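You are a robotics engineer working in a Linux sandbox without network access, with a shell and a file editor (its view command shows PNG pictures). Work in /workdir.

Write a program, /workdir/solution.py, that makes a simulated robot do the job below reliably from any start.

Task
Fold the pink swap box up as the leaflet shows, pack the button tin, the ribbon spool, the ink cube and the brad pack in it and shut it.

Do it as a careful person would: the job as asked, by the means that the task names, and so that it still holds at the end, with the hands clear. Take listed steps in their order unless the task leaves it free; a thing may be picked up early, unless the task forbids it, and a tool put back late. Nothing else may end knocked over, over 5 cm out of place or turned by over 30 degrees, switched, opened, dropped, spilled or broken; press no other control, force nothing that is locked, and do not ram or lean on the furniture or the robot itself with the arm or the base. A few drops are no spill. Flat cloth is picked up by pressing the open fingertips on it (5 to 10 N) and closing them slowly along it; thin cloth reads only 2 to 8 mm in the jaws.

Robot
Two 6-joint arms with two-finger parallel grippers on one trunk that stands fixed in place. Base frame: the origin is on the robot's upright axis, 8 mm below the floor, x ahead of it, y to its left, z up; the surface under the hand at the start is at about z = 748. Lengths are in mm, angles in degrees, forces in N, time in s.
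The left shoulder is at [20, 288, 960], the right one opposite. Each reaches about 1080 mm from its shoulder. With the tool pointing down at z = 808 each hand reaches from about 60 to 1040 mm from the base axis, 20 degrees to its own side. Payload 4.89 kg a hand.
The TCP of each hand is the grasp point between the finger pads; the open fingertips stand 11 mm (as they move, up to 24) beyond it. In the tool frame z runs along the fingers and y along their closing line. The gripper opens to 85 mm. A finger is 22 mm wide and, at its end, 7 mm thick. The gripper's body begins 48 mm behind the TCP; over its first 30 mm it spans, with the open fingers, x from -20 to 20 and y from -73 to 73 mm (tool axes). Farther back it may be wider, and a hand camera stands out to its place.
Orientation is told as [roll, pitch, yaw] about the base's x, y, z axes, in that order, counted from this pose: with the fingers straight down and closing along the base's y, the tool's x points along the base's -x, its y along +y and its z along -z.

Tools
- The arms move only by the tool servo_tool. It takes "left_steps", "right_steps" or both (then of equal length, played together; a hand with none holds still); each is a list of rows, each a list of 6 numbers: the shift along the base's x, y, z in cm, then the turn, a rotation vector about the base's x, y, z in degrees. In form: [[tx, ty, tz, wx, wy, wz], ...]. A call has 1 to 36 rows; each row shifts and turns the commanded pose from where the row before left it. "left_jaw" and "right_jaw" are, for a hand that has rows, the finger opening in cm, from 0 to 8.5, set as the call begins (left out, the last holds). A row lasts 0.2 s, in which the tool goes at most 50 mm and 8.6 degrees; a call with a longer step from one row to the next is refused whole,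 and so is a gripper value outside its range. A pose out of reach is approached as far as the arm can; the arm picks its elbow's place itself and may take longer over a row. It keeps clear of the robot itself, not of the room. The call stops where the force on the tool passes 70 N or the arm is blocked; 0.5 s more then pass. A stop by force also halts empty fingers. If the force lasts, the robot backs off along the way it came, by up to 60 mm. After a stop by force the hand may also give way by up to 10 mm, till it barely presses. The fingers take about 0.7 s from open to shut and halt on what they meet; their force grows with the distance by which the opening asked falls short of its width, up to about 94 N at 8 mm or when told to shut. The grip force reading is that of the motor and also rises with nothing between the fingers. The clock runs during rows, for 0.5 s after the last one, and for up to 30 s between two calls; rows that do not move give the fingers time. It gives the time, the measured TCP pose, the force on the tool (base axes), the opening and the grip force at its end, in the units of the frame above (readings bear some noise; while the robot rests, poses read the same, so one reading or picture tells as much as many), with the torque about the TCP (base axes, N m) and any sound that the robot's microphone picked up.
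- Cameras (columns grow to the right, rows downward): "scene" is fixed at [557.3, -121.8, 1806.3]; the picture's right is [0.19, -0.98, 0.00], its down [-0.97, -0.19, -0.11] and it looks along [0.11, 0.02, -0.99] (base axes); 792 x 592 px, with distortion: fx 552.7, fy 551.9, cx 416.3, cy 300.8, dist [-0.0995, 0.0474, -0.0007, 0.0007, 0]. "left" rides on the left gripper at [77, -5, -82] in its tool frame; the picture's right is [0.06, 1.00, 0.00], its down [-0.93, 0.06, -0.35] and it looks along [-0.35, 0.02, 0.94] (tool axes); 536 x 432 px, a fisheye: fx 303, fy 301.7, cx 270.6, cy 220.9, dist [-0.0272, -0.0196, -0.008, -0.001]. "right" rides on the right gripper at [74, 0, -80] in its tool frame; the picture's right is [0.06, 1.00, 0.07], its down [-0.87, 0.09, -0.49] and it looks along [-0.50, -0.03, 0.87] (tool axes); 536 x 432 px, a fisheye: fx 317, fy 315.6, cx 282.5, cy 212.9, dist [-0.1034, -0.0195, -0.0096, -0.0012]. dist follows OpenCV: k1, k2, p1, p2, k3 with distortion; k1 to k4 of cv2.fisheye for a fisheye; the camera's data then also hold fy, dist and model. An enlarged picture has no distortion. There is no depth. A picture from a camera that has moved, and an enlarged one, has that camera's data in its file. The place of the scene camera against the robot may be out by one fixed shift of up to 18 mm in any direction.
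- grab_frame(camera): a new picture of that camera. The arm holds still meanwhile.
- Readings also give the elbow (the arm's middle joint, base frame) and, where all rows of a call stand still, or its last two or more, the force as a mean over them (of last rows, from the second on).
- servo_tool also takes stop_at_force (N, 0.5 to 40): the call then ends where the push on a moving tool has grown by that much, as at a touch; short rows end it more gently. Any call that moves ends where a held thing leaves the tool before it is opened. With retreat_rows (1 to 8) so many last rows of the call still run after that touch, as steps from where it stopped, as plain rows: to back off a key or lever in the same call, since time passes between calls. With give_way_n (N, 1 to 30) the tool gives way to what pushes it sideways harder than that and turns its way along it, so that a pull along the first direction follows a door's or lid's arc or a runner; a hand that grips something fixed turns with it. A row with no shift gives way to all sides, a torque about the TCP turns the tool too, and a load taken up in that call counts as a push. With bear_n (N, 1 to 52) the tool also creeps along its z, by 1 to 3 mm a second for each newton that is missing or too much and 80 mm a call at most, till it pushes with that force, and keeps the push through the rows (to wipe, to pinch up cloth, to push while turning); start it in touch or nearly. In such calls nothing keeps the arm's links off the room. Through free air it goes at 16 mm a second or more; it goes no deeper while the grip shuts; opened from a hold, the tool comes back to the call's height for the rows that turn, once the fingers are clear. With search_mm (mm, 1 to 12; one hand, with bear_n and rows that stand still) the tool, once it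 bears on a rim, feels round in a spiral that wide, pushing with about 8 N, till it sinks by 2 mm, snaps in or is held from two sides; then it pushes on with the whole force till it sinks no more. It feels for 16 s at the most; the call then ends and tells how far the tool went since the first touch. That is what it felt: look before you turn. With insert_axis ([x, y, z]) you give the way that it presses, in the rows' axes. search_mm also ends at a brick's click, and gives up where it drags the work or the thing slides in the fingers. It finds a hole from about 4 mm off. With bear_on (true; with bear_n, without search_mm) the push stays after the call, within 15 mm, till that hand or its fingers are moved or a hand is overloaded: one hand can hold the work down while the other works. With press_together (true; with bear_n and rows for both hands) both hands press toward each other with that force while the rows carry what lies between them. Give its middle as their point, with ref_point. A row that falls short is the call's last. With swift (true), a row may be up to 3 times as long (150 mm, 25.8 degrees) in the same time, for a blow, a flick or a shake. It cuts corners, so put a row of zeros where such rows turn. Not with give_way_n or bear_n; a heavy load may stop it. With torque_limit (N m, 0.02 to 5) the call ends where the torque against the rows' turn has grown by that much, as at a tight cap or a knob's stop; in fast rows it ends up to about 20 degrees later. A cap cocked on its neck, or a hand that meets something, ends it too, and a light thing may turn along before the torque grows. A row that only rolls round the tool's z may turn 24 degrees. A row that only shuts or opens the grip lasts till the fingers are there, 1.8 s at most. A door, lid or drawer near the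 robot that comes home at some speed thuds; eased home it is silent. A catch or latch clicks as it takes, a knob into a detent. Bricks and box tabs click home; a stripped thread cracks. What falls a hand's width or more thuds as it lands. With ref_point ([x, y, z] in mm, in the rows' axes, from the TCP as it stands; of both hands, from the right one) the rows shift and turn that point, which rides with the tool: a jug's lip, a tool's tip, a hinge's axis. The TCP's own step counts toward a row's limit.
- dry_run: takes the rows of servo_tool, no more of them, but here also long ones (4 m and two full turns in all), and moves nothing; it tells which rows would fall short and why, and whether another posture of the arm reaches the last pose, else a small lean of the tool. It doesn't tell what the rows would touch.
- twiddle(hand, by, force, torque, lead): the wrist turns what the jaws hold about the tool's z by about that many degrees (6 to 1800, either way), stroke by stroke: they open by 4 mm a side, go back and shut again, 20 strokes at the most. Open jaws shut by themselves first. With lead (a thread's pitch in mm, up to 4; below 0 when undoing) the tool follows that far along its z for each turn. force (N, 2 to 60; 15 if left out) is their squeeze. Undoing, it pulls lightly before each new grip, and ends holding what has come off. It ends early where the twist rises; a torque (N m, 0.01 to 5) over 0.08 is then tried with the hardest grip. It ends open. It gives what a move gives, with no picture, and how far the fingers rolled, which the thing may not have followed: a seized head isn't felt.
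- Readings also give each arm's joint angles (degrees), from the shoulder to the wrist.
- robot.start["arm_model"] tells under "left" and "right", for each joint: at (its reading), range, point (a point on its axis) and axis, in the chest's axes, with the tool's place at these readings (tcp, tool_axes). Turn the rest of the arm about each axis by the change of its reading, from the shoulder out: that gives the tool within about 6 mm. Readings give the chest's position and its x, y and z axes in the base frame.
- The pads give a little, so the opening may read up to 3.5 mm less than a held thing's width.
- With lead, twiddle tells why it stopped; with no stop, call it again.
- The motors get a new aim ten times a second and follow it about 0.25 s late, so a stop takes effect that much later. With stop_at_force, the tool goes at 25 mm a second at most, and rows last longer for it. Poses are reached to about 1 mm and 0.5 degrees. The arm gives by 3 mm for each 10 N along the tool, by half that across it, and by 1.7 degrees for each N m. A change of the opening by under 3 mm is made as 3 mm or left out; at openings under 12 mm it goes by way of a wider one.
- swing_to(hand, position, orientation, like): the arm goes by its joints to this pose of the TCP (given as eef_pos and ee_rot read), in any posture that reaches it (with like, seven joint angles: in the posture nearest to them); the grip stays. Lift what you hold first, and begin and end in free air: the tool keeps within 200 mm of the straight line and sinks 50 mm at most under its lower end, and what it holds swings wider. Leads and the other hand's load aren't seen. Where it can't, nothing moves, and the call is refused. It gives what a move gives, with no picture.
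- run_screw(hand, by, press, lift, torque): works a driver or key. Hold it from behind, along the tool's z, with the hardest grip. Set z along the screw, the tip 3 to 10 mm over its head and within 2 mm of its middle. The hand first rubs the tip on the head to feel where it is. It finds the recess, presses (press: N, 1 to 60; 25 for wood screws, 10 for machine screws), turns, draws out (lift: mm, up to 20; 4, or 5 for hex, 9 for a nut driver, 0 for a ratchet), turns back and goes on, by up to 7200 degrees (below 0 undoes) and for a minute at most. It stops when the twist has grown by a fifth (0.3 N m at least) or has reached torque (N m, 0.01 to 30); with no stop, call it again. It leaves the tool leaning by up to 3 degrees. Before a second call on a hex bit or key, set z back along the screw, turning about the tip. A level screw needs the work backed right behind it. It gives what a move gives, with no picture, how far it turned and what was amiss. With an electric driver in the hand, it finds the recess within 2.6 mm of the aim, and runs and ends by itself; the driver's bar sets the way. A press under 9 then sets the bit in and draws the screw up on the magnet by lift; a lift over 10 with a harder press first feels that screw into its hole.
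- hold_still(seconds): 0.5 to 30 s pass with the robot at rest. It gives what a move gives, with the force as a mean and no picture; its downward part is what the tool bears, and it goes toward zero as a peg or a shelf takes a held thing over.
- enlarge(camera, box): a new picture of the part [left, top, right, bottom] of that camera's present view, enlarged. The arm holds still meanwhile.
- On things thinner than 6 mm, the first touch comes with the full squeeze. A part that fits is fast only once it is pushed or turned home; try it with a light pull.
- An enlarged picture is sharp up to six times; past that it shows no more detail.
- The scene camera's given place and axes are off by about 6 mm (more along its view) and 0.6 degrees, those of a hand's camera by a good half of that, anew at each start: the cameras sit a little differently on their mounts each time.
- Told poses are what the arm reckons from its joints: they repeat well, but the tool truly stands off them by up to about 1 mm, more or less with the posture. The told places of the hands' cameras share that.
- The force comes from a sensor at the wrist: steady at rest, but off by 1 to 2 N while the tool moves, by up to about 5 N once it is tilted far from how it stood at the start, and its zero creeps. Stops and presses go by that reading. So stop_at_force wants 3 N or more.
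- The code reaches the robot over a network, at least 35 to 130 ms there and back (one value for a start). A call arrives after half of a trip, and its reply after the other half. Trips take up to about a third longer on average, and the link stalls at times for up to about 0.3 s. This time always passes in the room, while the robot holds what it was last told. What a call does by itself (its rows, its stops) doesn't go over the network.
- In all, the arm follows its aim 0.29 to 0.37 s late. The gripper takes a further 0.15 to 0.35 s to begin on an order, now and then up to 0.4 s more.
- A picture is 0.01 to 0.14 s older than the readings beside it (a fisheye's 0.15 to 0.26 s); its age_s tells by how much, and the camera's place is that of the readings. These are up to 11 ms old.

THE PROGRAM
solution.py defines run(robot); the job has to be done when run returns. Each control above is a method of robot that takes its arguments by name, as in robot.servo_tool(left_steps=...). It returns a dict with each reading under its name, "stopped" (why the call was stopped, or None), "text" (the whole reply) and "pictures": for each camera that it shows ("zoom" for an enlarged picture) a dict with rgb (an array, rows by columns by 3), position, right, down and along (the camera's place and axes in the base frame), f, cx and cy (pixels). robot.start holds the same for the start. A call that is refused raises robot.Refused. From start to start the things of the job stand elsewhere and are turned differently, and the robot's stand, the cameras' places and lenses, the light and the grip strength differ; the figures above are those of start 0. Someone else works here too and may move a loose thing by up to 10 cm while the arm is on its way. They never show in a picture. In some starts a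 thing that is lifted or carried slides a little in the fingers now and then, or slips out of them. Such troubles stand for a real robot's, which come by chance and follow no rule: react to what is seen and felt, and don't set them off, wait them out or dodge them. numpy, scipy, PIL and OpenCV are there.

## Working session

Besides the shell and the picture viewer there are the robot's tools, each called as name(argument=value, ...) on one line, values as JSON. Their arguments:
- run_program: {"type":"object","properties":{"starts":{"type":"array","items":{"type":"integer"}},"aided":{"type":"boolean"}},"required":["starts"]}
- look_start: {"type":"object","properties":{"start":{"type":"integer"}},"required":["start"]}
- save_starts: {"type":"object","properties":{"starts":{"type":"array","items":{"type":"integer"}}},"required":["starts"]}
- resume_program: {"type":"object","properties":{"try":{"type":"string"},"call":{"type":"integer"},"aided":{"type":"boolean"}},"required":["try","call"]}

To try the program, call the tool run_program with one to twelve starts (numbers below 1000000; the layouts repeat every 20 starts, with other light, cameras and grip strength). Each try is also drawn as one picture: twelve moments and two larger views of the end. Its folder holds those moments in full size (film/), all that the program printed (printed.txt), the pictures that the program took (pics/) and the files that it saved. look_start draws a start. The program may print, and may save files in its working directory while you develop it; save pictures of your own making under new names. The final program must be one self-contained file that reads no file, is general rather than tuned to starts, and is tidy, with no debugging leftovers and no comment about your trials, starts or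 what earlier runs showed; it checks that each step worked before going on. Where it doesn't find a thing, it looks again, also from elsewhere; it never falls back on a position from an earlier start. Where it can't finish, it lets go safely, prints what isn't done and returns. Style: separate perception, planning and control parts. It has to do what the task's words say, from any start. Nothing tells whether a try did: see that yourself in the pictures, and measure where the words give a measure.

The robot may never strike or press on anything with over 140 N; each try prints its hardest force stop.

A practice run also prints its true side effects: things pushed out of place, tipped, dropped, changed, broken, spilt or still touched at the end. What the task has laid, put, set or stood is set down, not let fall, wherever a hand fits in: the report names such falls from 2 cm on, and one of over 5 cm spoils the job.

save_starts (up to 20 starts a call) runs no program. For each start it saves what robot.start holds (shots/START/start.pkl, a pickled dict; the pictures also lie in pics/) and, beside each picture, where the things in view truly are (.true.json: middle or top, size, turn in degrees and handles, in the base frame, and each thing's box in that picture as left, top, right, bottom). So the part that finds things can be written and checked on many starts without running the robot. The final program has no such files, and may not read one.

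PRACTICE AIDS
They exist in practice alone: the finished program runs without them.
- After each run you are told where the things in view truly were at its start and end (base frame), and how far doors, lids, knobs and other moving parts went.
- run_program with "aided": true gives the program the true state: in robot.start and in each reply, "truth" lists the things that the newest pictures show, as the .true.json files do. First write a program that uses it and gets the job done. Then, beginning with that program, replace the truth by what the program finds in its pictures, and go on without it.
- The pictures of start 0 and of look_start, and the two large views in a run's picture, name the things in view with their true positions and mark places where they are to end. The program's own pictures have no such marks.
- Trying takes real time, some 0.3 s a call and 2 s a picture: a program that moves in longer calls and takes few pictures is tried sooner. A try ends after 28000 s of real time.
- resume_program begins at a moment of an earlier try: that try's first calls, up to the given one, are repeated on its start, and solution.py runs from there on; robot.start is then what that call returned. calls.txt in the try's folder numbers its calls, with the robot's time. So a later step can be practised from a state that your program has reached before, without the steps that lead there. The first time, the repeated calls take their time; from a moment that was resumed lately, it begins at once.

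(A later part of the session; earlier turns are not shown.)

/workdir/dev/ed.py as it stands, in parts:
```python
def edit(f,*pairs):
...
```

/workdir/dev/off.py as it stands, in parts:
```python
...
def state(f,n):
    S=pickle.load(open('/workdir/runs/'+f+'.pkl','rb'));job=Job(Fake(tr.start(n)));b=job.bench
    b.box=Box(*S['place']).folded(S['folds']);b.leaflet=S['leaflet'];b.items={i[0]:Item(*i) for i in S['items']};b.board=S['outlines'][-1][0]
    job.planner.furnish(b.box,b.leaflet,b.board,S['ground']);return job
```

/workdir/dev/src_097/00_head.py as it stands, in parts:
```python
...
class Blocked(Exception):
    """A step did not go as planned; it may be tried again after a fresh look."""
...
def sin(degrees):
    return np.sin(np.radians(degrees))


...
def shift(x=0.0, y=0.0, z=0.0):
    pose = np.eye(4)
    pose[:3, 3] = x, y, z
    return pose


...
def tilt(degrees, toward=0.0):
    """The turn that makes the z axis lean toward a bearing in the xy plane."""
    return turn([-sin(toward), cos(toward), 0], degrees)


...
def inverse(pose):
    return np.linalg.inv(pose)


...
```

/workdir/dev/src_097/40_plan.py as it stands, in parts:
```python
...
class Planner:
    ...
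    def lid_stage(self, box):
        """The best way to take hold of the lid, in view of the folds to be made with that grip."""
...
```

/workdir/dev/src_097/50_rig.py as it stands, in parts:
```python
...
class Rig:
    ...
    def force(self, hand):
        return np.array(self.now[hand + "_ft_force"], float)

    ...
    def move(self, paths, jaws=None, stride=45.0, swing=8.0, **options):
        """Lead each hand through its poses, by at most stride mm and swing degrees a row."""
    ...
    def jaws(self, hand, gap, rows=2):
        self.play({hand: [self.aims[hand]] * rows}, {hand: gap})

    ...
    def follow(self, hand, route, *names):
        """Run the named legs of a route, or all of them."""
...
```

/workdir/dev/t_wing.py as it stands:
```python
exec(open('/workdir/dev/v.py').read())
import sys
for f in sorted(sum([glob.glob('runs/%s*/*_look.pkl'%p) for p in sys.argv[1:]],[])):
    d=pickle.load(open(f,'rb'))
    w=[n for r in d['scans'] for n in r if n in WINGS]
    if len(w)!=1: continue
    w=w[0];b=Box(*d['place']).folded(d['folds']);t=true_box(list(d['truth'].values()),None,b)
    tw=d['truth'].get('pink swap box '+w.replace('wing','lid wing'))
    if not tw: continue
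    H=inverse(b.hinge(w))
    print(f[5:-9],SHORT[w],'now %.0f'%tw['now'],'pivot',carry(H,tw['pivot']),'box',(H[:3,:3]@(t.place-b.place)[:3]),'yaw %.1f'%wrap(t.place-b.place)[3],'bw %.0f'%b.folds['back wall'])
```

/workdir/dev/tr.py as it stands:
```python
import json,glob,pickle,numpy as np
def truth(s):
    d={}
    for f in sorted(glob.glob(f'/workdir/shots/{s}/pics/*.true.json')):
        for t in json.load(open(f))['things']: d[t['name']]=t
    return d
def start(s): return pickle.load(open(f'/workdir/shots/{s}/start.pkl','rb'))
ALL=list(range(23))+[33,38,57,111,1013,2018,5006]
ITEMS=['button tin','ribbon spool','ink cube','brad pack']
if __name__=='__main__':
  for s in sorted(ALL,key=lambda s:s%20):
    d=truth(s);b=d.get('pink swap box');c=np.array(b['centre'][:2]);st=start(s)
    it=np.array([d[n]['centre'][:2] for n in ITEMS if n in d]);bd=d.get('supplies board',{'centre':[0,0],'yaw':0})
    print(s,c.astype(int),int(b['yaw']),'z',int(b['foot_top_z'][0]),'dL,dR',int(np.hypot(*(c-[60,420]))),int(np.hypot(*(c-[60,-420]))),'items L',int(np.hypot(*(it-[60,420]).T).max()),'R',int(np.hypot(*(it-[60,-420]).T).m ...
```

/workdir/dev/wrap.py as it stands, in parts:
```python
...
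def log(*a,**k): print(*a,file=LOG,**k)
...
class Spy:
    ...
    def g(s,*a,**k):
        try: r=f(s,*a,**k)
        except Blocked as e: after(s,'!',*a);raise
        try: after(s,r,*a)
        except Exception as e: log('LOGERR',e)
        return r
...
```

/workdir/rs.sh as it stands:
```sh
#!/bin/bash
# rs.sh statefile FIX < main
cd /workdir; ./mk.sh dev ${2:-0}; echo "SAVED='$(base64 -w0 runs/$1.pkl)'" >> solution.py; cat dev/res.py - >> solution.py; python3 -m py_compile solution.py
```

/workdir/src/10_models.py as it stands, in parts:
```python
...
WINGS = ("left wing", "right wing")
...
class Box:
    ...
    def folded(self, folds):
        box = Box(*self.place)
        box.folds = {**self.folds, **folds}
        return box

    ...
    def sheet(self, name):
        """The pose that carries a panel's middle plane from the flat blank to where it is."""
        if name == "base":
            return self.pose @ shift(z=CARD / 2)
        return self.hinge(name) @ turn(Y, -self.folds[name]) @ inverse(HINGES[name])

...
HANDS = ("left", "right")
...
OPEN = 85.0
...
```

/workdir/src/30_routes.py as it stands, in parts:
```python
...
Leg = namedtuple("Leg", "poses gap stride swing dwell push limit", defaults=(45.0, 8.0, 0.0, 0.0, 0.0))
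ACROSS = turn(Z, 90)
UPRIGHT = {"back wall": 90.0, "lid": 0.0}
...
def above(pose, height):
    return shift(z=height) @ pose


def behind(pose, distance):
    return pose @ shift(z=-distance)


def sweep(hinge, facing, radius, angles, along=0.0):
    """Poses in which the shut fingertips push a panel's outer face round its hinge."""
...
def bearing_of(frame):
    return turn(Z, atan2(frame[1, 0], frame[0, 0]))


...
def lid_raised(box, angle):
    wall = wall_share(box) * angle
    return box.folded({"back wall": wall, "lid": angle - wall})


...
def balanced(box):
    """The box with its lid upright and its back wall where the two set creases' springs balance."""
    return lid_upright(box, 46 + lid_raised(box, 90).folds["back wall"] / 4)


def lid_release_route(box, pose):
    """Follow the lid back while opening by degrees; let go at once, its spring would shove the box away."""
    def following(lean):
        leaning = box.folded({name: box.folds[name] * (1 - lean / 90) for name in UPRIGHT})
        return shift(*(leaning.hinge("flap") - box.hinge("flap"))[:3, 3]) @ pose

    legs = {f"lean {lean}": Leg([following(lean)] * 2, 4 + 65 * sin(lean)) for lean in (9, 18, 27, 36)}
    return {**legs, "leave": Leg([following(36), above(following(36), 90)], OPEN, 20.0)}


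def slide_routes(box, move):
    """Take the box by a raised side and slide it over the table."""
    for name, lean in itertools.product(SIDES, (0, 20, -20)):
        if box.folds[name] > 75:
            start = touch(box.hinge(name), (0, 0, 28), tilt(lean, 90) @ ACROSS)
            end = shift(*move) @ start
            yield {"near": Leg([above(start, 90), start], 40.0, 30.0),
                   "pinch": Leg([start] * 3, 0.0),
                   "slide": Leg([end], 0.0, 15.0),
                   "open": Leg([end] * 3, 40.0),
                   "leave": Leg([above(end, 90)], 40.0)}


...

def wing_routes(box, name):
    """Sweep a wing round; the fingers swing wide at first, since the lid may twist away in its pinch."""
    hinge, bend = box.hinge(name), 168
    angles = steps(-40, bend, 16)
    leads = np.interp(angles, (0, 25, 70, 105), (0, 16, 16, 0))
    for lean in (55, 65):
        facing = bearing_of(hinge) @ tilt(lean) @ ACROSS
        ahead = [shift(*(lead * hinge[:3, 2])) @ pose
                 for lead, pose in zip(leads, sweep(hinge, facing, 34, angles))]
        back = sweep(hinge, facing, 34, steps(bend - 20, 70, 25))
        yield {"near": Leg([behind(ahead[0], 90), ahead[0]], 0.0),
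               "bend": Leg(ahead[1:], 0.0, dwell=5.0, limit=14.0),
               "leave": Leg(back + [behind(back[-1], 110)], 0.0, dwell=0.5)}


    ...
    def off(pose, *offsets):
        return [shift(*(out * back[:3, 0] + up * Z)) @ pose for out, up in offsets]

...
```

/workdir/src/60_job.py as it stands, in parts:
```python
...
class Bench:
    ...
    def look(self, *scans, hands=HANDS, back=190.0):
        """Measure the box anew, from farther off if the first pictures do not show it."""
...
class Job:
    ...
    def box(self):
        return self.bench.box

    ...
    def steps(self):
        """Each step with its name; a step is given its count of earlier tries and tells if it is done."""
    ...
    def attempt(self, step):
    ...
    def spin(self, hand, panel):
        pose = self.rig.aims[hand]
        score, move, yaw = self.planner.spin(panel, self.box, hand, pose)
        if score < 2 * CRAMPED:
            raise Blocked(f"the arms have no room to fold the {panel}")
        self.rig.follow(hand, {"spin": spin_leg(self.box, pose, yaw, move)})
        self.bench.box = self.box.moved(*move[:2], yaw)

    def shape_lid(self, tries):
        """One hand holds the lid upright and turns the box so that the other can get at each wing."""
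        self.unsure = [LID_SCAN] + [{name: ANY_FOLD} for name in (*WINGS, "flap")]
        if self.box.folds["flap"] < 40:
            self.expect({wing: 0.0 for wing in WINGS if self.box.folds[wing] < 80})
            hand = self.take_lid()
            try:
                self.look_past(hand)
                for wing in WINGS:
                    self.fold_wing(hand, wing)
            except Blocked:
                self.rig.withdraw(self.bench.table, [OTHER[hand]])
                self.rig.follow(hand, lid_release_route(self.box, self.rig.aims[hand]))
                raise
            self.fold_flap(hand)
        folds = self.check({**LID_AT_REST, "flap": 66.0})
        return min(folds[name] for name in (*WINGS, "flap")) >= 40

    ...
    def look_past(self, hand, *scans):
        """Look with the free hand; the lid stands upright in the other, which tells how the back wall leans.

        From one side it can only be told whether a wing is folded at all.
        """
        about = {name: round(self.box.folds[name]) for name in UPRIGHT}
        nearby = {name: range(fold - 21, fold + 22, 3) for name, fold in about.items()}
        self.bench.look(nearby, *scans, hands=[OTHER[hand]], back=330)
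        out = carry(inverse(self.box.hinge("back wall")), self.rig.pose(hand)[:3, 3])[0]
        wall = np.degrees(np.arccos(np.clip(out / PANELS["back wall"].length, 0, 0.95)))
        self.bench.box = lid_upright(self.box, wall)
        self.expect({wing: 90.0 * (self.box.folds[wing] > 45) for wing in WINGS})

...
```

```bash
cd /workdir && cat src/50_rig.py
```

```text
# ======================================================================================
# Control: the robot
# ======================================================================================

class Rig:
    """Moves the hands through poses and keeps the newest readings."""

    ROWS = 36
    GIVE = 0.4
    CLEAR = 280.0

    def __init__(self, robot):
        self.robot, self.now, self.heard = robot, robot.start, ""
        self.arms = {hand: Arm(hand, robot.start) for hand in HANDS}
        self.aims = {hand: self.pose(hand) for hand in HANDS}

    def pose(self, hand):
        pose = shift(*self.now[hand + "_eef_pos"])
        pose[:3, :3] = Rotation.from_euler("xyz", self.now[hand + "_ee_rot"], degrees=True).as_matrix()
        return pose @ DOWN

    def force(self, hand):
        return np.array(self.now[hand + "_ft_force"], float)

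    def gap(self, hand):
        return float(self.now[hand + "_opening"])

    def balls(self):
        parts = [self.arms[hand].balls(self.pose(hand), self.gap(hand)) for hand in HANDS]
        return np.vstack([centres for centres, _ in parts]), np.hstack([radii for _, radii in parts])

    def note(self, reply):
        self.now = reply
        self.heard += "".join(line for line in reply["text"].splitlines() if "heard" in line)

    def wait(self, seconds):
        self.note(self.robot.hold_still(seconds=seconds))

    def play(self, tracks, jaws=None, **options):
        """Run one row for each pose."""
        jaws = {hand + "_jaw": gap / 10 for hand, gap in (jaws or {}).items()}
        count = max(map(len, tracks.values()))
        tracks = {hand: track + track[-1:] * (count - len(track)) for hand, track in tracks.items()}
        done = 0
        while done < count:
            part = {hand: [self.aims[hand]] + track[done:done + self.ROWS]
                    for hand, track in tracks.items()}
            rows = {hand + "_steps": [[*(move / 10).tolist(), *spin.tolist()]
                                      for move, spin in map(difference, poses, poses[1:])]
                    for hand, poses in part.items()}
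            self.note(self.robot.servo_tool(**rows, **jaws, **options))
            stopped, short = self.now["stopped"], "out of reach" in self.now["text"]
            if stopped or short:
                return self.recover(stopped, {hand: track[done:] for hand, track in tracks.items()})
            self.aims.update({hand: poses[-1] for hand, poses in part.items()})
            done += self.ROWS

    def recover(self, stopped, tracks):
        """A call also ends when a panel slips off the fingers; then the rest of it is still run."""
        rest = {hand: [self.aims[hand]] for hand in HANDS}
        for hand in HANDS:
            load = self.force(hand) * (np.linalg.norm(self.force(hand)) > 8)
            self.aims[hand] = shift(*(-self.GIVE * load)) @ self.pose(hand)
        if "left the tool" not in self.now["text"]:
            raise Blocked(stopped or "a pose was out of reach")
        row = re.search(r"stopped in row (\d+)", self.now["text"])
        for hand, track in tracks.items():
            rest[hand] = track[min(int(row[1]) if row else self.ROWS, len(track)) - 1:]
        self.move(rest)

    def move(self, paths, jaws=None, stride=45.0, swing=8.0, **options):
        """Lead each hand through its poses, by at most stride mm and swing degrees a row."""
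        tracks = {}
        for hand, path in paths.items():
            tracks[hand] = []
            for start, end in zip([self.aims[hand], *path], path):
                move, spin = difference(start, end)
                count = int(max(np.linalg.norm(move) / stride, np.linalg.norm(spin) / swing)) + 1
                for k in np.arange(1, count + 1) / count:
                    pose = turn(spin, k) @ start
                    pose[:3, 3] = start[:3, 3] + k * move
                    tracks[hand].append(pose)
        self.play(tracks, jaws, **options)

    def travel(self, goals, jaws=None, swift=True):
        """Go through free air, then take the measured poses as the commanded ones."""
        stride, swing = (70.0, 16.0) if swift else (40.0, 7.0)
        tracks = {}
        for hand, goal in goals.items():
            way = [self.aims[hand]] + self.arms[hand].glide(self.aims[hand], goal, 12)
            longest = np.linalg.norm(list(map(difference, way, way[1:])), axis=-1).max(axis=0)
            count = int(12 * (longest / (stride, swing)).max()) + 1
            tracks[hand] = self.arms[hand].glide(self.aims[hand], goal, count) + [goal]
        if len(tracks) == 2:
            _, lag = stagger(self.arms, {hand: [self.aims[hand]] + tracks[hand] for hand in HANDS})
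            for hand, delay in zip(HANDS, (-lag, lag)):
                tracks[hand] = [self.aims[hand]] * delay + tracks[hand]
        self.play(tracks, jaws, **({"swift": True} if swift else {}))
        for hand in goals:
            self.aims[hand] = self.pose(hand)

    def jaws(self, hand, gap, rows=2):
        self.play({hand: [self.aims[hand]] * rows}, {hand: gap})

    def feel(self, hand, way, unloaded, push):
        """Inch along a way till the hand pushes about as hard as wanted; gives the shift made."""
        start = self.aims[hand]
        for _ in range(2):
            missing = push - (unloaded - self.force(hand)) @ way
            if abs(missing) > 1.5:
                self.move({hand: [shift(*(way * np.clip(0.6 * missing, -2, 2))) @ self.aims[hand]] * 2})
        if (unloaded - self.force(hand)) @ way < 1.0:
            self.move({hand: [start]})
        return (self.aims[hand] - start)[:3, 3]

    def follow(self, hand, route, *names):
        """Run the named legs of a route, or all of them."""
        offset = np.zeros(3)
        for leg in (route[name] for name in names or route):
            start, unloaded = self.aims[hand], self.force(hand)
            poses = [shift(*offset) @ pose for pose in leg.poses]
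            guard = {"stop_at_force": leg.limit} if leg.limit else {}
            self.move({hand: poses}, {hand: leg.gap}, leg.stride, leg.swing, **guard)
            if leg.push:
                offset += self.feel(hand, unit((poses[-1] - start)[:3, 3]), unloaded, leg.push)
            if leg.dwell:
                self.wait(leg.dwell)

    def loaded(self, pose, force):
        """The aim that pushes straight down at a pose; the arm gives twice as much along the tool."""
        along = pose[:3, 2]
        return shift(*(-self.GIVE * force * unit(Z + along[2] * along))) @ pose

    def press(self, hand, pose, force):
        """Come down on something and bear on it by the arm's own springiness."""
        unloaded, load = self.force(hand), force
        rising = [self.loaded(pose, push) for push in (5, force / 2, force, force)]
        self.move({hand: [above(pose, 8), above(pose, 3), *rising]}, {hand: 0.0})
        for _ in range(2):
            missing = force - (self.force(hand) - unloaded)[2]
            if missing > 0.2 * force:
                load += 1.2 * min(missing, force / 2)
                self.move({hand: [self.loaded(pose, load)] * 2})
        if not 0.4 * force < (self.force(hand) - unloaded)[2] < force + 25:
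            raise Blocked("the holding hand did not meet the card where it was seen")

    def brace(self, hand, force):
        """Shift the load of a hand that bears on something, till it feels this force."""
        for _ in range(2):
            missing = force - self.force(hand)
            if np.linalg.norm(missing) > 3.0:
                self.move({hand: [shift(*(-self.GIVE * missing)) @ self.aims[hand]] * 2})

    def tow(self, hand, way, force):
        """Follow a way as much higher or lower as keeps up an upward pull; gives its true end."""
        unloaded, lift = self.force(hand), self.GIVE * force
        for pose in way + way[-1:]:
            self.move({hand: [above(pose, lift)] * 2}, stride=8.0)
            lift += self.GIVE * np.clip(force - (unloaded - self.force(hand))[2], -10, force)
        return above(way[-1], lift - self.GIVE * force)

    def relax(self, hand, force):
        """Bear on only lightly."""
        spring = (self.pose(hand) - self.aims[hand])[:3, 3]
        self.move({hand: [self.loaded(shift(*spring) @ self.aims[hand], force)]})

    def lower(self, hand, pose, force):
        """Go slowly toward a pose; tells whether a touch ended the move."""
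        try:
            self.play({hand: [pose]}, stop_at_force=force)
        except Blocked:
            return True
        return False

    def holding(self, hand, force=8.0):
        return self.now[hand + "_grasp_force"] > force

    def bite(self, hand, gap):
        """The jaws make no small changes, so they come to a gap from a wider one."""
        self.jaws(hand, self.gap(hand) + 4, 1)
        self.jaws(hand, gap, 3)

    def grip(self, hand, width):
        """Feel for the thing's true width, then squeeze no harder than is needed; a pack would crush."""
        for gap in np.arange(1.08 * width, 0.85 * width, -0.6):
            self.bite(hand, gap)
            if self.holding(hand, 0.8):
                break
        else:
            raise Blocked("the fingers closed on nothing")
        for gap in self.gap(hand) - np.arange(2.7, 10.0, 1.4):
            self.bite(hand, gap)
            if self.holding(hand, 11.0):
                break
        if not self.holding(hand):
            raise Blocked("the fingers get no hold")

    def retrace(self, hand, way):
        """Go back along the part of a way that the hand has come."""
        reached = np.linalg.norm((np.array(way) - self.aims[hand])[:, :3, 3], axis=1).argmin()
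        self.move({hand: way[reached::-1]})

    def set_down(self, hand, pose):
        """Lower what the hand holds till it stands, let go and draw the fingers off it."""
        if not self.holding(hand):
            raise Blocked("the thing slipped out of the fingers")
        self.move({hand: [above(pose, 14)]}, stride=20.0)
        self.lower(hand, above(pose, -5), 4.0)
        self.jaws(hand, self.gap(hand) + 8, 3)
        self.move({hand: [behind(pose, 20), behind(pose, 65)]})

    def withdraw(self, table, hands=HANDS):
        """Let go of any card, back off and rise; a hand that pins the box down goes last."""
        for hand in sorted(hands, key=lambda hand: self.force(hand)[2]):
            height = self.aims[hand][2, 3] - table
            if height < self.CLEAR:
                with contextlib.suppress(Blocked):
                    self.jaws(hand, OPEN if height > 120 else min(self.gap(hand) + 14, OPEN), 3)
                    clear = behind(self.aims[hand], 90)
                    rise = max(table + self.CLEAR - clear[2, 3], 0)
                    self.move({hand: [clear, above(clear, rise)]}, stride=25.0)
```

```bash
cd /workdir && sed -n 1,175p src/10_models.py; grep -ho "grip [0-9]*N" runs/09*/log.txt runs/10*/log.txt | sort | uniq -c | sort -k3 -n | awk '{printf "%s:%s ",$3,$1}'
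```

```text
# ======================================================================================
# Model of the box
# ======================================================================================

CARD = 3.0
SIDES = ("left side", "right side")
EARS = ("left front ear", "left back ear", "right front ear", "right back ear")
WINGS = ("left wing", "right wing")
FRONT = ("front wall", "wall top", "inner wall")
TRAY = SIDES + EARS + FRONT

# In the flat blank x runs to its right side and y to the lid, from the middle of the base.
# A panel leaves its hinge along its bearing and ends at its length.
Panel = namedtuple("Panel", "parent hinge bearing length outline")


def blank_panels():
    def mirrored(points):
        return [(-x, y) for x, y in reversed(points)]

    middle = {
        "base": (None, 0.0, 0, 0.0, [(91.5, -81.5), (91.5, 81.5)]),
        "front wall": ("base", -81.5, -90, 50.2, [(92.5, -131.7), (92.5, -81.5)]),
        "wall top": ("front wall", -131.7, -90, 6.6, [(89.0, -138.3), (89.5, -131.7)]),
        "inner wall": ("wall top", -138.3, -90, 47.2, [(85.4, -185.5), (89.0, -138.3)]),
        "back wall": ("base", 81.5, 90, 50.3, [(92.5, 81.5), (92.5, 131.8)]),
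        "lid": ("back wall", 131.8, 90, 152.8, [(87.0, 131.8), (87.0, 284.6)]),
        "flap": ("lid", 284.6, 90, 42.2, [(82.5, 284.6), (70.0, 326.8)]),
    }
    ear = [(95.5, 78.3), (139.7, 78.3), (139.7, 118.5), (129.5, 137.4), (95.5, 137.4)]
    wing = [(87.0, 138.0), (96.0, 139.3), (103.5, 144.0), (111.0, 153.0), (121.0, 168.0),
            (129.2, 184.0), (129.2, 261.5), (87.0, 279.0)]
    side = [(91.5, -78.3), (141.8, -78.3), (141.8, 78.3), (91.5, 78.3)]
    paired = {
        "side": ("base", (91.5, 0.0), 0, 50.3, side),
        "front ear": ("side", (91.5, -78.3), -90, 59.1, [(x, -y) for x, y in reversed(ear)]),
        "back ear": ("side", (91.5, 78.3), 90, 59.1, ear),
        "wing": ("lid", (87.0, 220.0), 0, 42.2, wing),
    }
    panels = {name: Panel(parent, (0.0, y), bearing, length, np.array(half + mirrored(half)))
              for name, (parent, y, bearing, length, half) in middle.items()}
    for name, (parent, (x, y), bearing, length, outline) in paired.items():
        left, right = SIDES if parent == "side" else (parent, parent)
        panels["left " + name] = Panel(left, (-x, y), 180 - bearing, length,
                                       np.array(mirrored(outline)))
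        panels["right " + name] = Panel(right, (x, y), bearing, length, np.array(outline))
    return panels


PANELS = blank_panels()


def on_panel(name, points, margin=0.0):
    """Which points of the flat blank lie on this panel."""
    return outside(PANELS[name].outline, points) <= margin


def panel_points(name, stride=12.0):
    corners = PANELS[name].outline
    low, high = corners.min(axis=0), corners.max(axis=0)
    grid = np.mgrid[low[0]:high[0]:stride, low[1]:high[1]:stride].reshape(2, -1).T
    return at_height(np.vstack([grid[on_panel(name, grid, -stride / 3)], along_outline(corners, stride)]))


PANEL_POINTS = {name: panel_points(name) for name in PANELS}
HINGES = {name: shift(*panel.hinge) @ turn(Z, panel.bearing) for name, panel in PANELS.items()}


class Box:
    """Where the box stands (x, y, table height, yaw) and how far each panel is folded."""

    def __init__(self, x, y, z, yaw):
        self.place = np.array([x, y, z, yaw], float)
        self.folds = {name: 0.0 for name in PANELS if name != "base"}

    @property
    def pose(self):
        return shift(*self.place[:3]) @ turn(Z, self.place[3])

    @property
    def swing(self):
        """How far the lid has come over, from 0 when it lies flat to 180 when it is shut."""
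        return self.folds["back wall"] + self.folds["lid"]

    def folded(self, folds):
        box = Box(*self.place)
        box.folds = {**self.folds, **folds}
        return box

    def moved(self, x=0.0, y=0.0, yaw=0.0):
        box = self.folded({})
        box.place += x, y, 0.0, yaw
        return box

    def hinge(self, name):
        """A panel's hinge: x as the unfolded panel would lie, y along the crease, z inside."""
        return self.sheet(PANELS[name].parent) @ HINGES[name]

    def sheet(self, name):
        """The pose that carries a panel's middle plane from the flat blank to where it is."""
        if name == "base":
            return self.pose @ shift(z=CARD / 2)
        return self.hinge(name) @ turn(Y, -self.folds[name]) @ inverse(HINGES[name])

    def reach(self, name, radius=None):
        """How far out from the base and how high a panel's end, or a point on its way, stands."""
        point = carry(self.sheet(name) @ HINGES[name], (radius or PANELS[name].length) * X)
        while PANELS[name].parent != "base":
            name = PANELS[name].parent
        out, _, height = carry(inverse(self.hinge(name)), point)
        return out, height + CARD / 2

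    def points(self, names=PANELS):
        return np.vstack([carry(self.sheet(name), PANEL_POINTS[name]) for name in names])

    def raised_points(self):
        points = self.points()
        return points[points[:, 2] > self.place[2] + 2 * CARD]


# ======================================================================================
# Model of the arms
# ======================================================================================

HANDS = ("left", "right")
OTHER = {"left": "right", "right": "left"}
OPEN = 85.0
HALF_WIDTH, THICKNESS = 11.0, 7.0
FINGER_BALLS, HAND_BALLS = 6, 13


def fingertip(gap):
    """How far the fingertips stand beyond the TCP at this opening."""
    return float(np.interp(gap, [0, 20, 40, 60, 75, 85], [23.7, 23.9, 22.2, 18.8, 14.8, 11.0]))


def gripper_balls(gap):
    """Balls (x, y, z, radius) in the tool frame that stand for the gripper and the last link."""
    tip = fingertip(gap)
    finger = [(gap / 2 + 2, tip - 11, 11), (gap / 2 + 3, tip - 28, 11), (gap / 2 + 17, tip - 54, 20),
              (42 + gap / 8, -58, 22)]
    balls = [(0, side * y, z, radius) for y, z, radius in finger for side in (-1, 1)]
    balls += [(78, 0, -92, 26), (45, 0, -100, 20), (-45, 0, -92, 22)]
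    balls += [(0, 0, z, 42) for z in (-85, -120, -160, -200, -240, -270)]
    return np.array(balls, float)


class Arm:
    """Kinematics of one six-joint arm in its elbow-up posture; the right mirrors the left."""

    UPPER, FORE, OFFSET, WRIST, TOOL, TRUNK = 425.0, 392.0, 133.7, 100.0, 242.0, 190.0

    def __init__(self, hand, start):
        model = start["arm_model"][hand]
        self.shoulder = np.add(start["chest position"], model["point"][0])
        self.limits = np.delete(np.array(model["range"]), 2, axis=0)
        self.mirror = np.array([1.0, 1.0 if hand == "left" else -1.0, 1.0])

    def solve(self, poses):
        """Joint angles, the spare reach and the links' places for an array of poses."""
        poses = np.asarray(poses)
        along, camera = poses[..., :3, 2] * self.mirror, poses[..., :3, 0] * self.mirror
        wrist = (poses[..., :3, 3] - self.shoulder) * self.mirror - self.TOOL * along
        radius = np.maximum(np.hypot(wrist[..., 0], wrist[..., 1]), self.OFFSET)
        swing = -atan2(wrist[..., 1], wrist[..., 0]) - np.degrees(np.arcsin(self.OFFSET / radius))
        ahead = np.stack([cos(swing), -sin(swing), 0 * swing], axis=-1)
        across = np.cross(Z, ahead)
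        link = unit(np.cross(along, across))
        knee = wrist - self.WRIST * link
        out, up = (knee * ahead).sum(-1), knee[..., 2]
        span = np.hypot(out, up)
        bend = (span ** 2 - self.UPPER ** 2 - self.FORE ** 2) / (2 * self.UPPER * self.FORE)
        bend = np.degrees(np.arccos(np.clip(bend, -1, 1)))
        rise = atan2(out, up) - atan2(self.FORE * sin(bend), self.UPPER + self.FORE * cos(bend))
        nod = rise + bend + atan2(link[..., 2], (link * ahead).sum(-1))
15N:1 16N:10 17N:1 18N:2 19N:2 20N:1 22N:1 23N:1 27N:3 30N:1 34N:2 40N:1 43N:1 54N:1 63N:2 67N:1 70N:1 73N:1 76N:1 79N:1 86N:2 
```

```bash
cd /workdir && for d in runs/09[5-9]* runs/10[0-4]*; do [ -f $d/log.txt ] && grep -A1 "near+bend.*leave" $d/log.txt | grep "^  L" | grep -o "[lr]w=[0-9-]*\(([+-][0-9]*)\)\?" | tr '\n' ' '; done; cat dev/v.py
```

```text
lw=7(+16) lw=91(-4) rw=-6(-6) lw=97 rw=-2(-4) rw=46 lw=92 rw=95 lw=94 rw=-1 rw=96 lw=97 rw=-2 lw=94 rw=97 lw=97(+4) rw=-5(-5) lw=94 rw=96 lw=81(-11) rw=1 lw=94 lw=97(+5) rw=91 lw=97 rw=90(-5) lw=91(-4) rw=-1 lw=94 rw=92 exec(open('/workdir/dev/off.py').read())
def draw(v,b,col=(0,255,0),im=None,names=PANELS):
    im=v.picture['rgb'].copy() if im is None else im
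    for n in names:
        P=carry(b.sheet(n),np.pad(along_outline(PANELS[n].outline,10),((0,0),(0,1))))
        cv2.polylines(im,[np.clip(v.project(P),-3000,3000).astype(np.int32)],True,col,1)
    return im
def getl(f):
    d=load('/workdir/runs/'+f+'_look.pkl');b=Box(*d['place']).folded(d['folds'])
    t=true_box(list(d['truth'].values()),None,b) if d['truth'] else None
    return d,b,t
def fit(im,w=480,h=390):
    s=min(w/im.shape[1],h/im.shape[0]);im=cv2.resize(im,None,fx=s,fy=s,interpolation=cv2.INTER_AREA);o=np.zeros((h,w,3),'uint8');o[:min(h,im.shape[0]),:min(w,im.shape[1])]=im[:h,:w];return o
```

```bash
cd /workdir && python3 - <<'P'
import glob,re,collections
G={}
for f in sorted(glob.glob('runs/*/log.txt')):
    t=open(f).read();g=re.findall(r'grip (\d+)N',t)
    if g: G[int(f.split('start')[1].split('/')[0].split('_')[0])]=int(g[0])
print(len(G),sorted((v,k) for k,v in G.items()))
P
python3 dev/t_wing.py 104 097 096 095 094 2>&1 | tail -60
```

```text
46 [(16, 102), (17, 48), (17, 309), (19, 306), (20, 113), (21, 90), (21, 105), (23, 100), (23, 303), (26, 103), (27, 96), (27, 104), (27, 300), (30, 106), (31, 101), (32, 91), (33, 88), (34, 86), (34, 108), (34, 111), (40, 114), (43, 304), (46, 81), (50, 83), (50, 98), (54, 116), (56, 94), (58, 97), (61, 84), (62, 99), (63, 305), (67, 307), (70, 93), (70, 118), (73, 302), (76, 308), (79, 109), (80, 80), (84, 89), (85, 95), (86, 112), (86, 301), (88, 85), (90, 82), (90, 92), (92, 87)]
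094_start102/004 lw now 98 pivot [ 1.2 12.2 -0.1] box [2.3 0.4 1.5] yaw -0.7 bw 63
094_start102/007 rw now 96 pivot [  1.  -11.7  -0.4] box [ 1.7 -0.5 -2.2] yaw 0.3 bw 62
095_start102/002 lw now 96 pivot [-6.8 17.4  0.6] box [-16.8   0.4   9.6] yaw -0.1 bw 64
095_start102/003 lw now 96 pivot [-5.8 17.4  0.5] box [-15.2   0.4  10.2] yaw -0.2 bw 64
095_start102/004 lw now 96 pivot [-5.8 17.4  0.5] box [-14.9   0.4   9.6] yaw 0.1 bw 64
095_start102/007 rw now 96 pivot [ -6.7 -16.1   2.3] box [-15.9  -0.4   8.8] yaw -0.7 bw 63
095_start102/008 rw now 96 pivot [ -6.7 -16.1   2.3] box [-15.1  -0.4   8.3] yaw -0.7 bw 63
095_start102/009 rw now 96 pivot [ -6.7 -16.1   2.3] box [-14.9  -0.4   8.5] yaw -0.5 bw 63
096_start104/018 lw now 97 pivot [-1.2 11.  -0.7] box [-0.7 -0.7 -0.9] yaw -0.2 bw 66
096_start104/019 rw now 95 pivot [ -2.  -11.2  -0.6] box [-1.1  0.7 -0.3] yaw 0.2 bw 67
096_start106/020 lw now 98 pivot [ 1.  11.  -0.3] box [ 1.   0.1 -1.8] yaw -0.2 bw 70
096_start106/021 rw now 99 pivot [  0.8 -11.3   0.5] box [ 0.3 -0.1 -0.9] yaw -0.3 bw 71
096_start108/020 lw now 97 pivot [0.1 9.7 0.2] box [-0.1 -0.1 -2.8] yaw 0.3 bw 49
096_start108/021 rw now 100 pivot [ 7.  -8.2  0.4] box [ 6.6  0.1 -3.1] yaw -0.2 bw 50
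096_start109/023 lw now 100 pivot [-1.  11.1  1.5] box [-1.1  0.2  0.3] yaw 0.3 bw 59
096_start109/024 rw now 96 pivot [ -1.4 -13.1  -0.9] box [-2.8 -0.1  1. ] yaw -0.3 bw 62
096_start111/018 lw now 98 pivot [0.3 9.6 1.2] box [-0.  -0.  -1.3] yaw -0.1 bw 51
096_start111/019 rw now 97 pivot [-1.3 -9.3 -0.7] box [-0.7  0.  -2.4] yaw 0.1 bw 52
096_start112/019 lw now 98 pivot [-0.5 12.6  0.2] box [-0.5  0.9  1.8] yaw -0.1 bw 56
096_start112/020 rw now 97 pivot [ -0.6 -11.6  -0.6] box [-0.9 -0.9 -1. ] yaw -0.2 bw 54
096_start113/021 lw now 98 pivot [ 0.4 12.1  1.1] box [ 0.8 -0.4  2.1] yaw -0.2 bw 63
096_start113/022 rw now 98 pivot [ -1.4 -10.8   2. ] box [-1.3  0.4  1.2] yaw -0.1 bw 60
096_start114/020 lw now 100 pivot [ 1.8 10.1  1.4] box [ 0.8 -0.6 -2.6] yaw 0.6 bw 64
096_start114/021 rw now 3 pivot [ -2.9 -10.7  -2.6] box [-1.1  0.6 -1.7] yaw 0.9 bw 65
096_start114/022 rw now 99 pivot [  0.7 -10.5   1. ] box [ 0.1  0.6 -0.7] yaw -0.2 bw 65
096_start116/020 lw now 98 pivot [ 1.8 11.9 -0.4] box [1.3 1.  0. ] yaw 0.2 bw 57
096_start116/021 rw now 96 pivot [ -1.3 -11.5  -0.9] box [-0.7 -1.   0.6] yaw 0.1 bw 58
096_start118/020 lw now 98 pivot [ 2.  11.6  0.1] box [ 1.7  0.1 -0.4] yaw 0.1 bw 56
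096_start118/021 rw now 96 pivot [ -0.1 -10.8  -0.4] box [ 0.3 -0.1 -1. ] yaw 0.2 bw 57
104_start102/022 lw now 95 pivot [ 0.3 12.8  0.2] box [-1.   0.5  1. ] yaw -0.1 bw 58
104_start102/023 rw now 2 pivot [ -6.1 -13.1   0.6] box [-10.6  -0.5   1.4] yaw -0.5 bw 56
104_start102/026 rw now 46 pivot [-32.5 -13.8   0.7] box [-33.8  -0.5   2.9] yaw -0.2 bw 56
104_start300/018 lw now 94 pivot [-1.8 11.6  0.5] box [-1.7 -1.   1.2] yaw -0.1 bw 56
104_start300/019 rw now 94 pivot [ -1.5 -10.9  -0.9] box [-1.3  1.  -0.3] yaw 0.5 bw 57
104_start303/020 lw now 95 pivot [-0.5 11.9 -0.4] box [-0.9  0.1 -1.5] yaw 0.0 bw 61
104_start303/021 rw now 94 pivot [ -1.4 -11.5   1.6] box [-1.6 -0.1  0.7] yaw 0.3 bw 63
104_start304/018 lw now 96 pivot [-0.1 10.1  0.9] box [-0.7 -0.1 -2.6] yaw 0.4 bw 62
104_start304/019 rw now 96 pivot [ -1.6 -11.3   1.4] box [-1.5  0.1  0.7] yaw 0.1 bw 65
104_start305/025 lw now 94 pivot [-1.7 10.3 -1. ] box [-1.2 -0.5 -2.7] yaw -0.3 bw 64
104_start305/026 rw now 96 pivot [  1.  -11.1   0.4] box [-0.2  0.5  0.1] yaw -0.5 bw 66
104_start306/021 lw now 92 pivot [-3.8 14.4 -0.3] box [-10.8  -0.4   3.7] yaw 0.1 bw 53
104_start306/025 rw now 94 pivot [  0.1 -10.2  -0.7] box [0.7 0.4 0.5] yaw 0.5 bw 56
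104_start308/020 lw now 95 pivot [ 0.7 10.5 -0.9] box [ 0.5 -0.2 -2.3] yaw 0.2 bw 53
104_start308/021 rw now 95 pivot [ -0.5 -11.   -1.4] box [ 0.5  0.2 -2. ] yaw -0.0 bw 54
104_start309/025 lw now 95 pivot [-0.3 14.1  0.1] box [-1.9  0.4  2.7] yaw 0.0 bw 63
104_start309/026 rw now 92 pivot [ -2.2 -11.8  -1.3] box [-2.2 -0.4 -2.2] yaw -0.2 bw 60
```

```bash
cd /workdir && cat dev/res.py dev/off.py mock.sh dev/ed.py; ls dev
```

```text
import base64
def resume(robot):
    S=pickle.loads(base64.b64decode(SAVED));patch_start(robot)
    robot.start['pictures']={c:dict(p,rgb=np.zeros(p['rgb'],'uint8')) for c,p in S['first'].items()}
    job=STATE['job']=Job(Spy(robot));b=job.bench;e=b.eyes;STATE['step']=S['step']
    e.mounts.update(S['mounts']);e.colours={c:p if p.ndim==2 else np.array([p,p-PINKWARD/12]) for c,p in S['pinks'].items()};e.first_poses=S['poses'];b.box=Box(*S['place']).folded(S['folds']);b.leaflet=S['leaflet'];b.items={i[0]:Item(*i) for i in S['items']}
    b.board=S['outlines'][-1][0];job.planner.furnish(b.box,b.leaflet,b.board,S['ground']);job.unsure=[];b.settled=S.get('settled',set(TRAY) if S['step']>10 else set());job.sides=S.get('sides',SIDES)
    job.todo=list(job.steps())[S['step']:];return job
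def verbose(keys):
    def after(s,r,*a):
        b=STATE['job'].box;t=tbox(b);log('\n   c%d'%s.robot.calls,*['%s%s F%s g%.0f/%.0f'%(h[0],carry(inverse(b.pose)@s.pose(h),(0,0,fingertip(s.gap(h)))).round().astype(int),(b.pose[:3,:3].T@s.force(h)).round().astype(int),s.gap(h),s.now[h+'_grasp_force']) for h in a[0]],t and show(t,keys).split(']')[1],s.heard,end='')
    spy(Rig,'play',after)
def run(robot):
    try: main(resume(robot))
    except Exception:
        import traceback;log(traceback.format_exc()[-700:])
def fine(name,pics=True):
    def after(s,r,*a):
        b=STATE['job'].box;tr=STATE['truth'].get('pink swap box '+name);t=tbox(b)
        log('\n   c%d'%s.robot.calls,*['%s%s aim%s rot%s F%s g%.1f'%(h[0],carry(inverse(b.pose)@s.pose(h),(0,0,fingertip(s.gap(h)))),b.pose[:3,:3].T@(s.aims[h]-s.pose(h))[:3,3],difference(s.aims[h],s.pose(h))[1],(b.pose[:3,:3].T@s.force(h)),s.gap(h)) for h in a[0]],tr and tr['now'],t and t.place,end='')
        if pics and max(s.pose(h)[2,3] for h in HANDS)<b.place[2]+40: [snap(s.robot,h,'%s%02d'%(h[0],s.robot.calls)) for h in HANDS]
    spy(Rig,'play',after)
import sys,glob,os;sys.path.insert(0,'/workdir/dev')
for f in sorted(glob.glob('/workdir/src/*.py'))+['/workdir/dev/aid.py']: exec(compile(open(f).read(),f,'exec'))
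import tr
class Fake:
    def __init__(s,st): s.start=st
def start_views(n):
    st=tr.start(n);rig=Rig(Fake(st));m={c:np.zeros(6) for c in st['pictures']}
    return [View(c,p,rig.balls(),m) for c,p in st['pictures'].items()],true_box(list(tr.truth(n).values())),rig
def tile(ims,cols,name='/workdir/dev/m.png'):
    ims=[np.clip(i,0,255).astype('uint8') for i in ims];ims=[np.dstack([i]*3) if i.ndim==2 else i for i in ims];ims+=[0*ims[0]]*(-len(ims)%cols)
    cv2.imwrite(name,np.vstack([np.hstack(ims[i:i+cols]) for i in range(0,len(ims),cols)])[...,::-1])
def load(f):
    d=pickle.load(open(f,'rb'));vs=[]
    for v in d['views']:
        w=View(v['camera'],dict(v['picture'],rgb=cv2.imdecode(v['picture']['rgb'],1)),v['balls'],d['mounts']);w.tell_pink(*(v['pink'] if v['pink'].ndim==2 else (v['pink'],v['pink']-PINKWARD/12)));vs.append(w)
    d['views']=vs;return d
def state(f,n):
    S=pickle.load(open('/workdir/runs/'+f+'.pkl','rb'));job=Job(Fake(tr.start(n)));b=job.bench
    b.box=Box(*S['place']).folded(S['folds']);b.leaflet=S['leaflet'];b.items={i[0]:Item(*i) for i in S['items']};b.board=S['outlines'][-1][0]
    job.planner.furnish(b.box,b.leaflet,b.board,S['ground']);return job
#!/bin/bash
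export OMP_NUM_THREADS=1 OPENBLAS_NUM_THREADS=1; cd /workdir
echo ${@:-$(seq 0 19)} | xargs -n1 -P2 python3 dev/mock2.py 2>&1 | grep -v "^ " | tail -40 | sort -sn
def edit(f,*pairs):
    import glob
    f,=glob.glob('/workdir/src/'+f+'*') if '/' not in f else [f]
    s=open(f).read()
    for p in pairs:
        if len(p)==2:
            assert s.count(p[0])==1,(s.count(p[0]),p[0]);s=s.replace(*p)
        else:
            assert s.count(p[0])==1,(s.count(p[0]),p[0]);i=s.index(p[0]);j=s.index(p[1],i) if p[1] else len(s);s=s[:i]+p[2]+s[j:]
    open(f,'w').write(s)
aid.py
blank.png
col.py
ed.py
ev.py
ev2.py
ev3.py
exp.py
lay.py
layouts.png
leaf.png
lib0.py
m.png
main1.py
misses.py
mk_itemset.py
mock.py
mock2.py
mont.py
off.py
ops0.py
ops1.py
plan_view.py
r.png
rect0.py
res.py
scenes.pkl
scenes0.png
scenes12.png
scenes18.png
scenes6.png
scenesB.png
solution_097.py
src_097
st.py
t1.py
t2.py
t3.py
t97.py
t_all.py
t_items.py
t_items2.py
t_lid.py
t_look.py
t_look2.py
t_shut.py
t_table.py
t_wing.py
tr.py
v.py
wrap.py
x_lock.py
x_shut.py
x_tuck.py
x_wing.py
```

```bash
cd /workdir && cat > dev/t_along.py <<'P'
exec(open('/workdir/dev/off.py').read())
job=state('104_start102/state_212',2);P=job.planner;box=job.box
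st=P.lid_stage(box);held=balanced(box);hand=st.worker
pose=held.sheet("lid")@inverse(lid_raised(box,90).sheet("lid"))@st.route['pinch'].poses[0]
def mk(up,leans):
    def wing_routes(box,name):
        hinge,bend=above(box.hinge(name),up),168
        angles=steps(-40,bend,16)
        leads=np.interp(angles,(0,25,70,105),(0,16,16,0))
        for lean in leans:
            facing=bearing_of(hinge)@tilt(lean)@ACROSS
            ahead=[shift(*(lead*hinge[:3,2]))@pose for lead,pose in zip(leads,sweep(hinge,facing,34,angles))]
            back=sweep(hinge,facing,34,steps(bend-20,70,25))
            yield {"near":Leg([behind(ahead[0],90),ahead[0]],0.0),"bend":Leg(ahead[1:],0.0,dwell=5.0,limit=14.0),"leave":Leg(back+[behind(back[-1],110)],0.0,dwell=0.5)}
    return wing_routes
for up in (0,15,25,32):
  for leans in ((55,),(65,),(75,),(85,)):
    wing_routes=mk(up,leans)
    print(up,leans,[ (round(float(r[0])),r[2]) for r in (P.spin(w,held,hand,pose) for w in WINGS)])
P
python3 dev/t_along.py
```

```text
0 (55,) [(37, 30), (36, -105)]
0 (65,) [(38, 45), (33, -105)]
0 (75,) [(38, 45), (20, -150)]
0 (85,) [(26, 150), (-28, -60)]
15 (55,) [(23, 30), (36, -105)]
15 (65,) [(34, 30), (33, -105)]
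15 (75,) [(38, 45), (26, -150)]
15 (85,) [(26, 150), (-3, -165)]
25 (55,) [(14, 0), (33, -90)]
25 (65,) [(25, 30), (33, -105)]
25 (75,) [(38, 45), (29, -150)]
25 (85,) [(26, 150), (5, -105)]
32 (55,) [(8, 0), (29, -60)]
32 (65,) [(19, 30), (32, -105)]
32 (75,) [(33, 45), (30, -150)]
32 (85,) [(26, 150), (5, -105)]
```

```bash
cd /workdir && sed -n 1,60p src/00_head.py
```

```text
"""Fold the pink swap box as its leaflet shows, pack the four supplies in it and shut it.

Parts: geometry, models (box and arms), perception, planning, control, and the job itself.
Lengths are in mm, angles in degrees, forces in N. A pose is a 4 x 4 matrix in the base frame.
"""
import contextlib
import functools
import itertools
import re
from collections import namedtuple

import cv2
import numpy as np
from scipy import ndimage
from scipy.spatial import cKDTree
from scipy.spatial.transform import Rotation


class Trouble(Exception):
    """The job cannot go on."""


class Blocked(Exception):
    """A step did not go as planned; it may be tried again after a fresh look."""


# ======================================================================================
# Geometry
# ======================================================================================

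X, Y, Z = np.eye(3)
DOWN = np.diag([-1.0, 1.0, -1.0, 1.0])


def unit(vector):
    vector = np.asarray(vector, float)
    return vector / np.maximum(np.linalg.norm(vector, axis=-1, keepdims=True), 1e-9)


def cos(degrees):
    return np.cos(np.radians(degrees))


def sin(degrees):
    return np.sin(np.radians(degrees))


def atan2(y, x):
    return np.degrees(np.arctan2(y, x))


def shift(x=0.0, y=0.0, z=0.0):
    pose = np.eye(4)
    pose[:3, 3] = x, y, z
    return pose


def turn(axis, degrees=1.0):
    pose = np.eye(4)
    pose[:3, :3] = cv2.Rodrigues(np.radians(degrees) * np.asarray(axis, float))[0]
```

```bash
cd /workdir && cp -r src dev/src_104 && python3 - <<'P'
exec(open('dev/ed.py').read())
edit('00',('''    """A step did not go as planned; it may be tried again after a fresh look."""
''','''    """A step did not go as planned; it may be tried again after a fresh look."""


class OutOfReach(Blocked):
    """An arm fell short of a pose."""
'''))
edit('30',('def wing_routes(box, name):','        facing = bearing_of(hinge) @ tilt(lean) @ ACROSS\n        ahead = [shift(*(lead','''def wing_routes(box, name):
    """Sweep a wing of the upright lid round, near its top, where that pries least at the lid's pinch.

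    The fingers swing wide at first, since the lid may still twist away a little.
    """
    hinge, bend = above(box.hinge(name), 28), 169
    angles = steps(-40, bend, 16)
    leads = np.interp(angles, (0, 25, 70, 105), (0, 16, 16, 0))
    for lean in (55, 65, 75):
'''))
edit('50',('''            raise Blocked(stopped or "a pose was out of reach")
''','''            raise Blocked(stopped) if stopped else OutOfReach("a pose was out of reach")
'''),
('    def withdraw(self, table, hands=HANDS):',None,'''    def strive(self, hand, poses, gap):
        """Go through some poses as nearly as the arm reaches; a row that falls short ends its call."""
        for pose in poses:
            for _ in range(5):
                with contextlib.suppress(OutOfReach):
                    self.move({hand: [pose]}, {hand: gap}, stride=25.0)
                    break

    def withdraw(self, table, hands=HANDS):
        """Let go of any card, back off and rise; a hand that pins the box down goes last."""
        for hand in sorted(hands, key=lambda hand: self.force(hand)[2]):
            height = self.aims[hand][2, 3] - table
            if height < self.CLEAR:
                gap = OPEN if height > 120 else min(self.gap(hand) + 14, OPEN)
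                clear = behind(self.aims[hand], 90)
                with contextlib.suppress(Blocked):
                    self.jaws(hand, gap, 3)
                    self.strive(hand, [clear, above(clear, max(table + self.CLEAR - clear[2, 3], 0))], gap)


'''))
edit('30',('def lid_release_route(box, pose):','def slide_routes','''def lid_release(box, pose):
    """Poses with their openings that ease the lid back; let go at once, it would shove the box away."""
    for lean in (9, 18, 27, 36):
        leaning = box.folded({name: box.folds[name] * (1 - lean / 90) for name in UPRIGHT})
        following = shift(*(leaning.hinge("flap") - box.hinge("flap"))[:3, 3]) @ pose
        yield [following], 4 + 65 * sin(lean)
    yield [following, above(following, 90)], OPEN


'''))
edit('60',('''                self.rig.follow(hand, lid_release_route(self.box, self.rig.aims[hand]))
''','''                for poses, gap in lid_release(self.box, self.rig.aims[hand]):
                    self.rig.strive(hand, poses, gap)
'''),
('90.0 * (self.box.folds[wing] > 45)','90.0 * (self.box.folds[wing] > 72)'),
('From one side it can only be told whether a wing is folded at all.','From one side it can only be told roughly how far a wing is folded.'))
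P
grep -n "lid_release" src/*.py; tail -c 300 src/50_rig.py | cat -A | tail -5; ./rs.sh 104_start102/state_212 <<E
def main(job): job.attempt(job.shape_lid)
E
```

```text
src/30_routes.py:235:def lid_release(box, pose):
src/60_job.py:363:                for poses, gap in lid_release(self.box, self.rig.aims[hand]):
                with contextlib.suppress(Blocked):$
                    self.jaws(hand, gap, 3)$
                    self.strive(hand, [clear, above(clear, max(table + self.CLEAR - clear[2, 3], 0))], gap)$
$
$
```

resume_program(try="104_start102", call=212, aided=true)

```text
start 102: the program ran to its end; ended at 702 s after 154 calls; force stops 0; side effects: none; picture: runs/105_start102/film.png
truly, at the start (base frame, mm): pink swap box middle [619.0, 73.0, 750.0], turned -22.0 degrees; button tin middle [644.0, -370.0, 765.0], turned 70.0 degrees; pink swap box inside top [620.0, 75.0, 752.0], turned -22.0 degrees; ribbon spool middle [596.0, -256.0, 764.0], turned -110.0 degrees; ink cube middle [679.0, -313.0, 765.0], turned 156.0 degrees; brad pack middle [579.0, -330.0, 764.0], turned -95.0 degrees; pink swap box front wall middle [579.0, -26.0, 750.0], turned to -0.0 degrees (shut 90.0, open 0.0); pink swap box wall top middle [568.0, -52.0, 750.0], turned to -0.0 degrees (shut 90.0, open 0.0); pink swap box left front ear middle [470.0, 18.0, 750.0], turned to -0.0 degrees (shut 90.0, open 0.0); pink swap box left side middle [511.0, 117.0, 750.0], turned to 0.0 degrees (shut 90.0, open 0.0); pink swap box inner wall middle [557.0, -78.0, 750.0], turned to -0.0 degrees (shut 90.0, open 0.0); supplies board middle [641.0, -311.0, 752.0], turned 66.0 degrees; pink swap box right front ear middle [686.0, -71.0, 750.0], turned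 to -0.0 degrees (shut 90.0, open 0.0); pink swap box right side middle [727.0, 29.0, 750.0], turned to 0.0 degrees (shut 90.0, open 0.0); pink swap box back wall middle [659.0, 172.0, 750.0], turned to -0.0 degrees (shut 90.0, open 0.0); pink swap box left back ear middle [551.0, 215.0, 750.0], turned to 0.0 degrees (shut 90.0, open 0.0)
truly, at the end (base frame, mm): pink swap box middle [663.0, 89.0, 750.0], turned -157.0 degrees; button tin middle [644.0, -370.0, 765.0], turned 70.0 degrees; pink swap box inside top [664.0, 87.0, 752.0], turned -157.0 degrees; ribbon spool middle [596.0, -256.0, 764.0], turned -110.0 degrees; ink cube middle [679.0, -313.0, 765.0], turned 156.0 degrees; brad pack middle [579.0, -330.0, 764.0], turned -95.0 degrees; pink swap box right lid wing middle [654.0, -108.0, 830.0], turned to 95.9 degrees (shut 90.0, open 0.0); pink swap box lid flap middle [757.0, -133.0, 884.0], turned to 61.3 degrees (shut 90.0, open 0.0); pink swap box wall top middle [633.0, 161.0, 800.0], turned to 93.5 degrees (shut 90.0, open 0.0); pink swap box right back ear middle [636.0, -9.0, 774.0], turned to 87.4 degrees (shut 90.0, open 0.0); pink swap box lid middle [737.0, -84.0, 814.0], turned to 25.5 degrees (shut 90.0, open 0.0); pink swap box front wall middle [631.0, 164.0, 775.0], turned to 89.5 degrees (shut 90.0, open 0.0); pink swap box right side middle [580.0, 53.0, 775.0], turned to 91.4 degrees (shut 90.0, open 0.0); pink swap box inner wall middle [634.0, 157.0, 775.0], turned to 85.7 degrees (shut 90.0, open 0.0); pink swap box back wall middle [705.0, -9.0, 757.0], turned to 15.4 degrees (shut 90.0, open 0.0); pink swap box left lid wing middle [811.0, -42.0, 830.0], turned to 96.0 degrees (shut 90.0, open 0.0)
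truly, parts that move: pink swap box front wall turns from 90 (shut) to 0 (open) degrees: -0 at the start, -0 to 90.5 on the way, 89.5 at the end; pink swap box wall top turns from 90 (shut) to 0 (open) degrees: -0 at the start, -0 to 97.5 on the way, 93.5 at the end; pink swap box left front ear turns from 90 (shut) to 0 (open) degrees: -0 at the start, -73.2 to 149 on the way, 89.6 at the end; pink swap box left side turns from 90 (shut) to 0 (open) degrees: 0 at the start, 0 to 159.2 on the way, 90.3 at the end; pink swap box inner wall turns from 90 (shut) to 0 (open) degrees: -0 at the start, -0 to 108.9 on the way, 85.7 at the end; pink swap box right front ear turns from 90 (shut) to 0 (open) degrees: -0 at the start, -70.8 to 150.1 on the way, 89.6 at the end; pink swap box right side turns from 90 (shut) to 0 (open) degrees: 0 at the start, 0 to 158.5 on the way, 91.4 at the end; pink swap box back wall turns from 90 (shut) to 0 (open) degrees: -0 at the start, -0.1 to 80.5 on the way, 15.4 at the end
```

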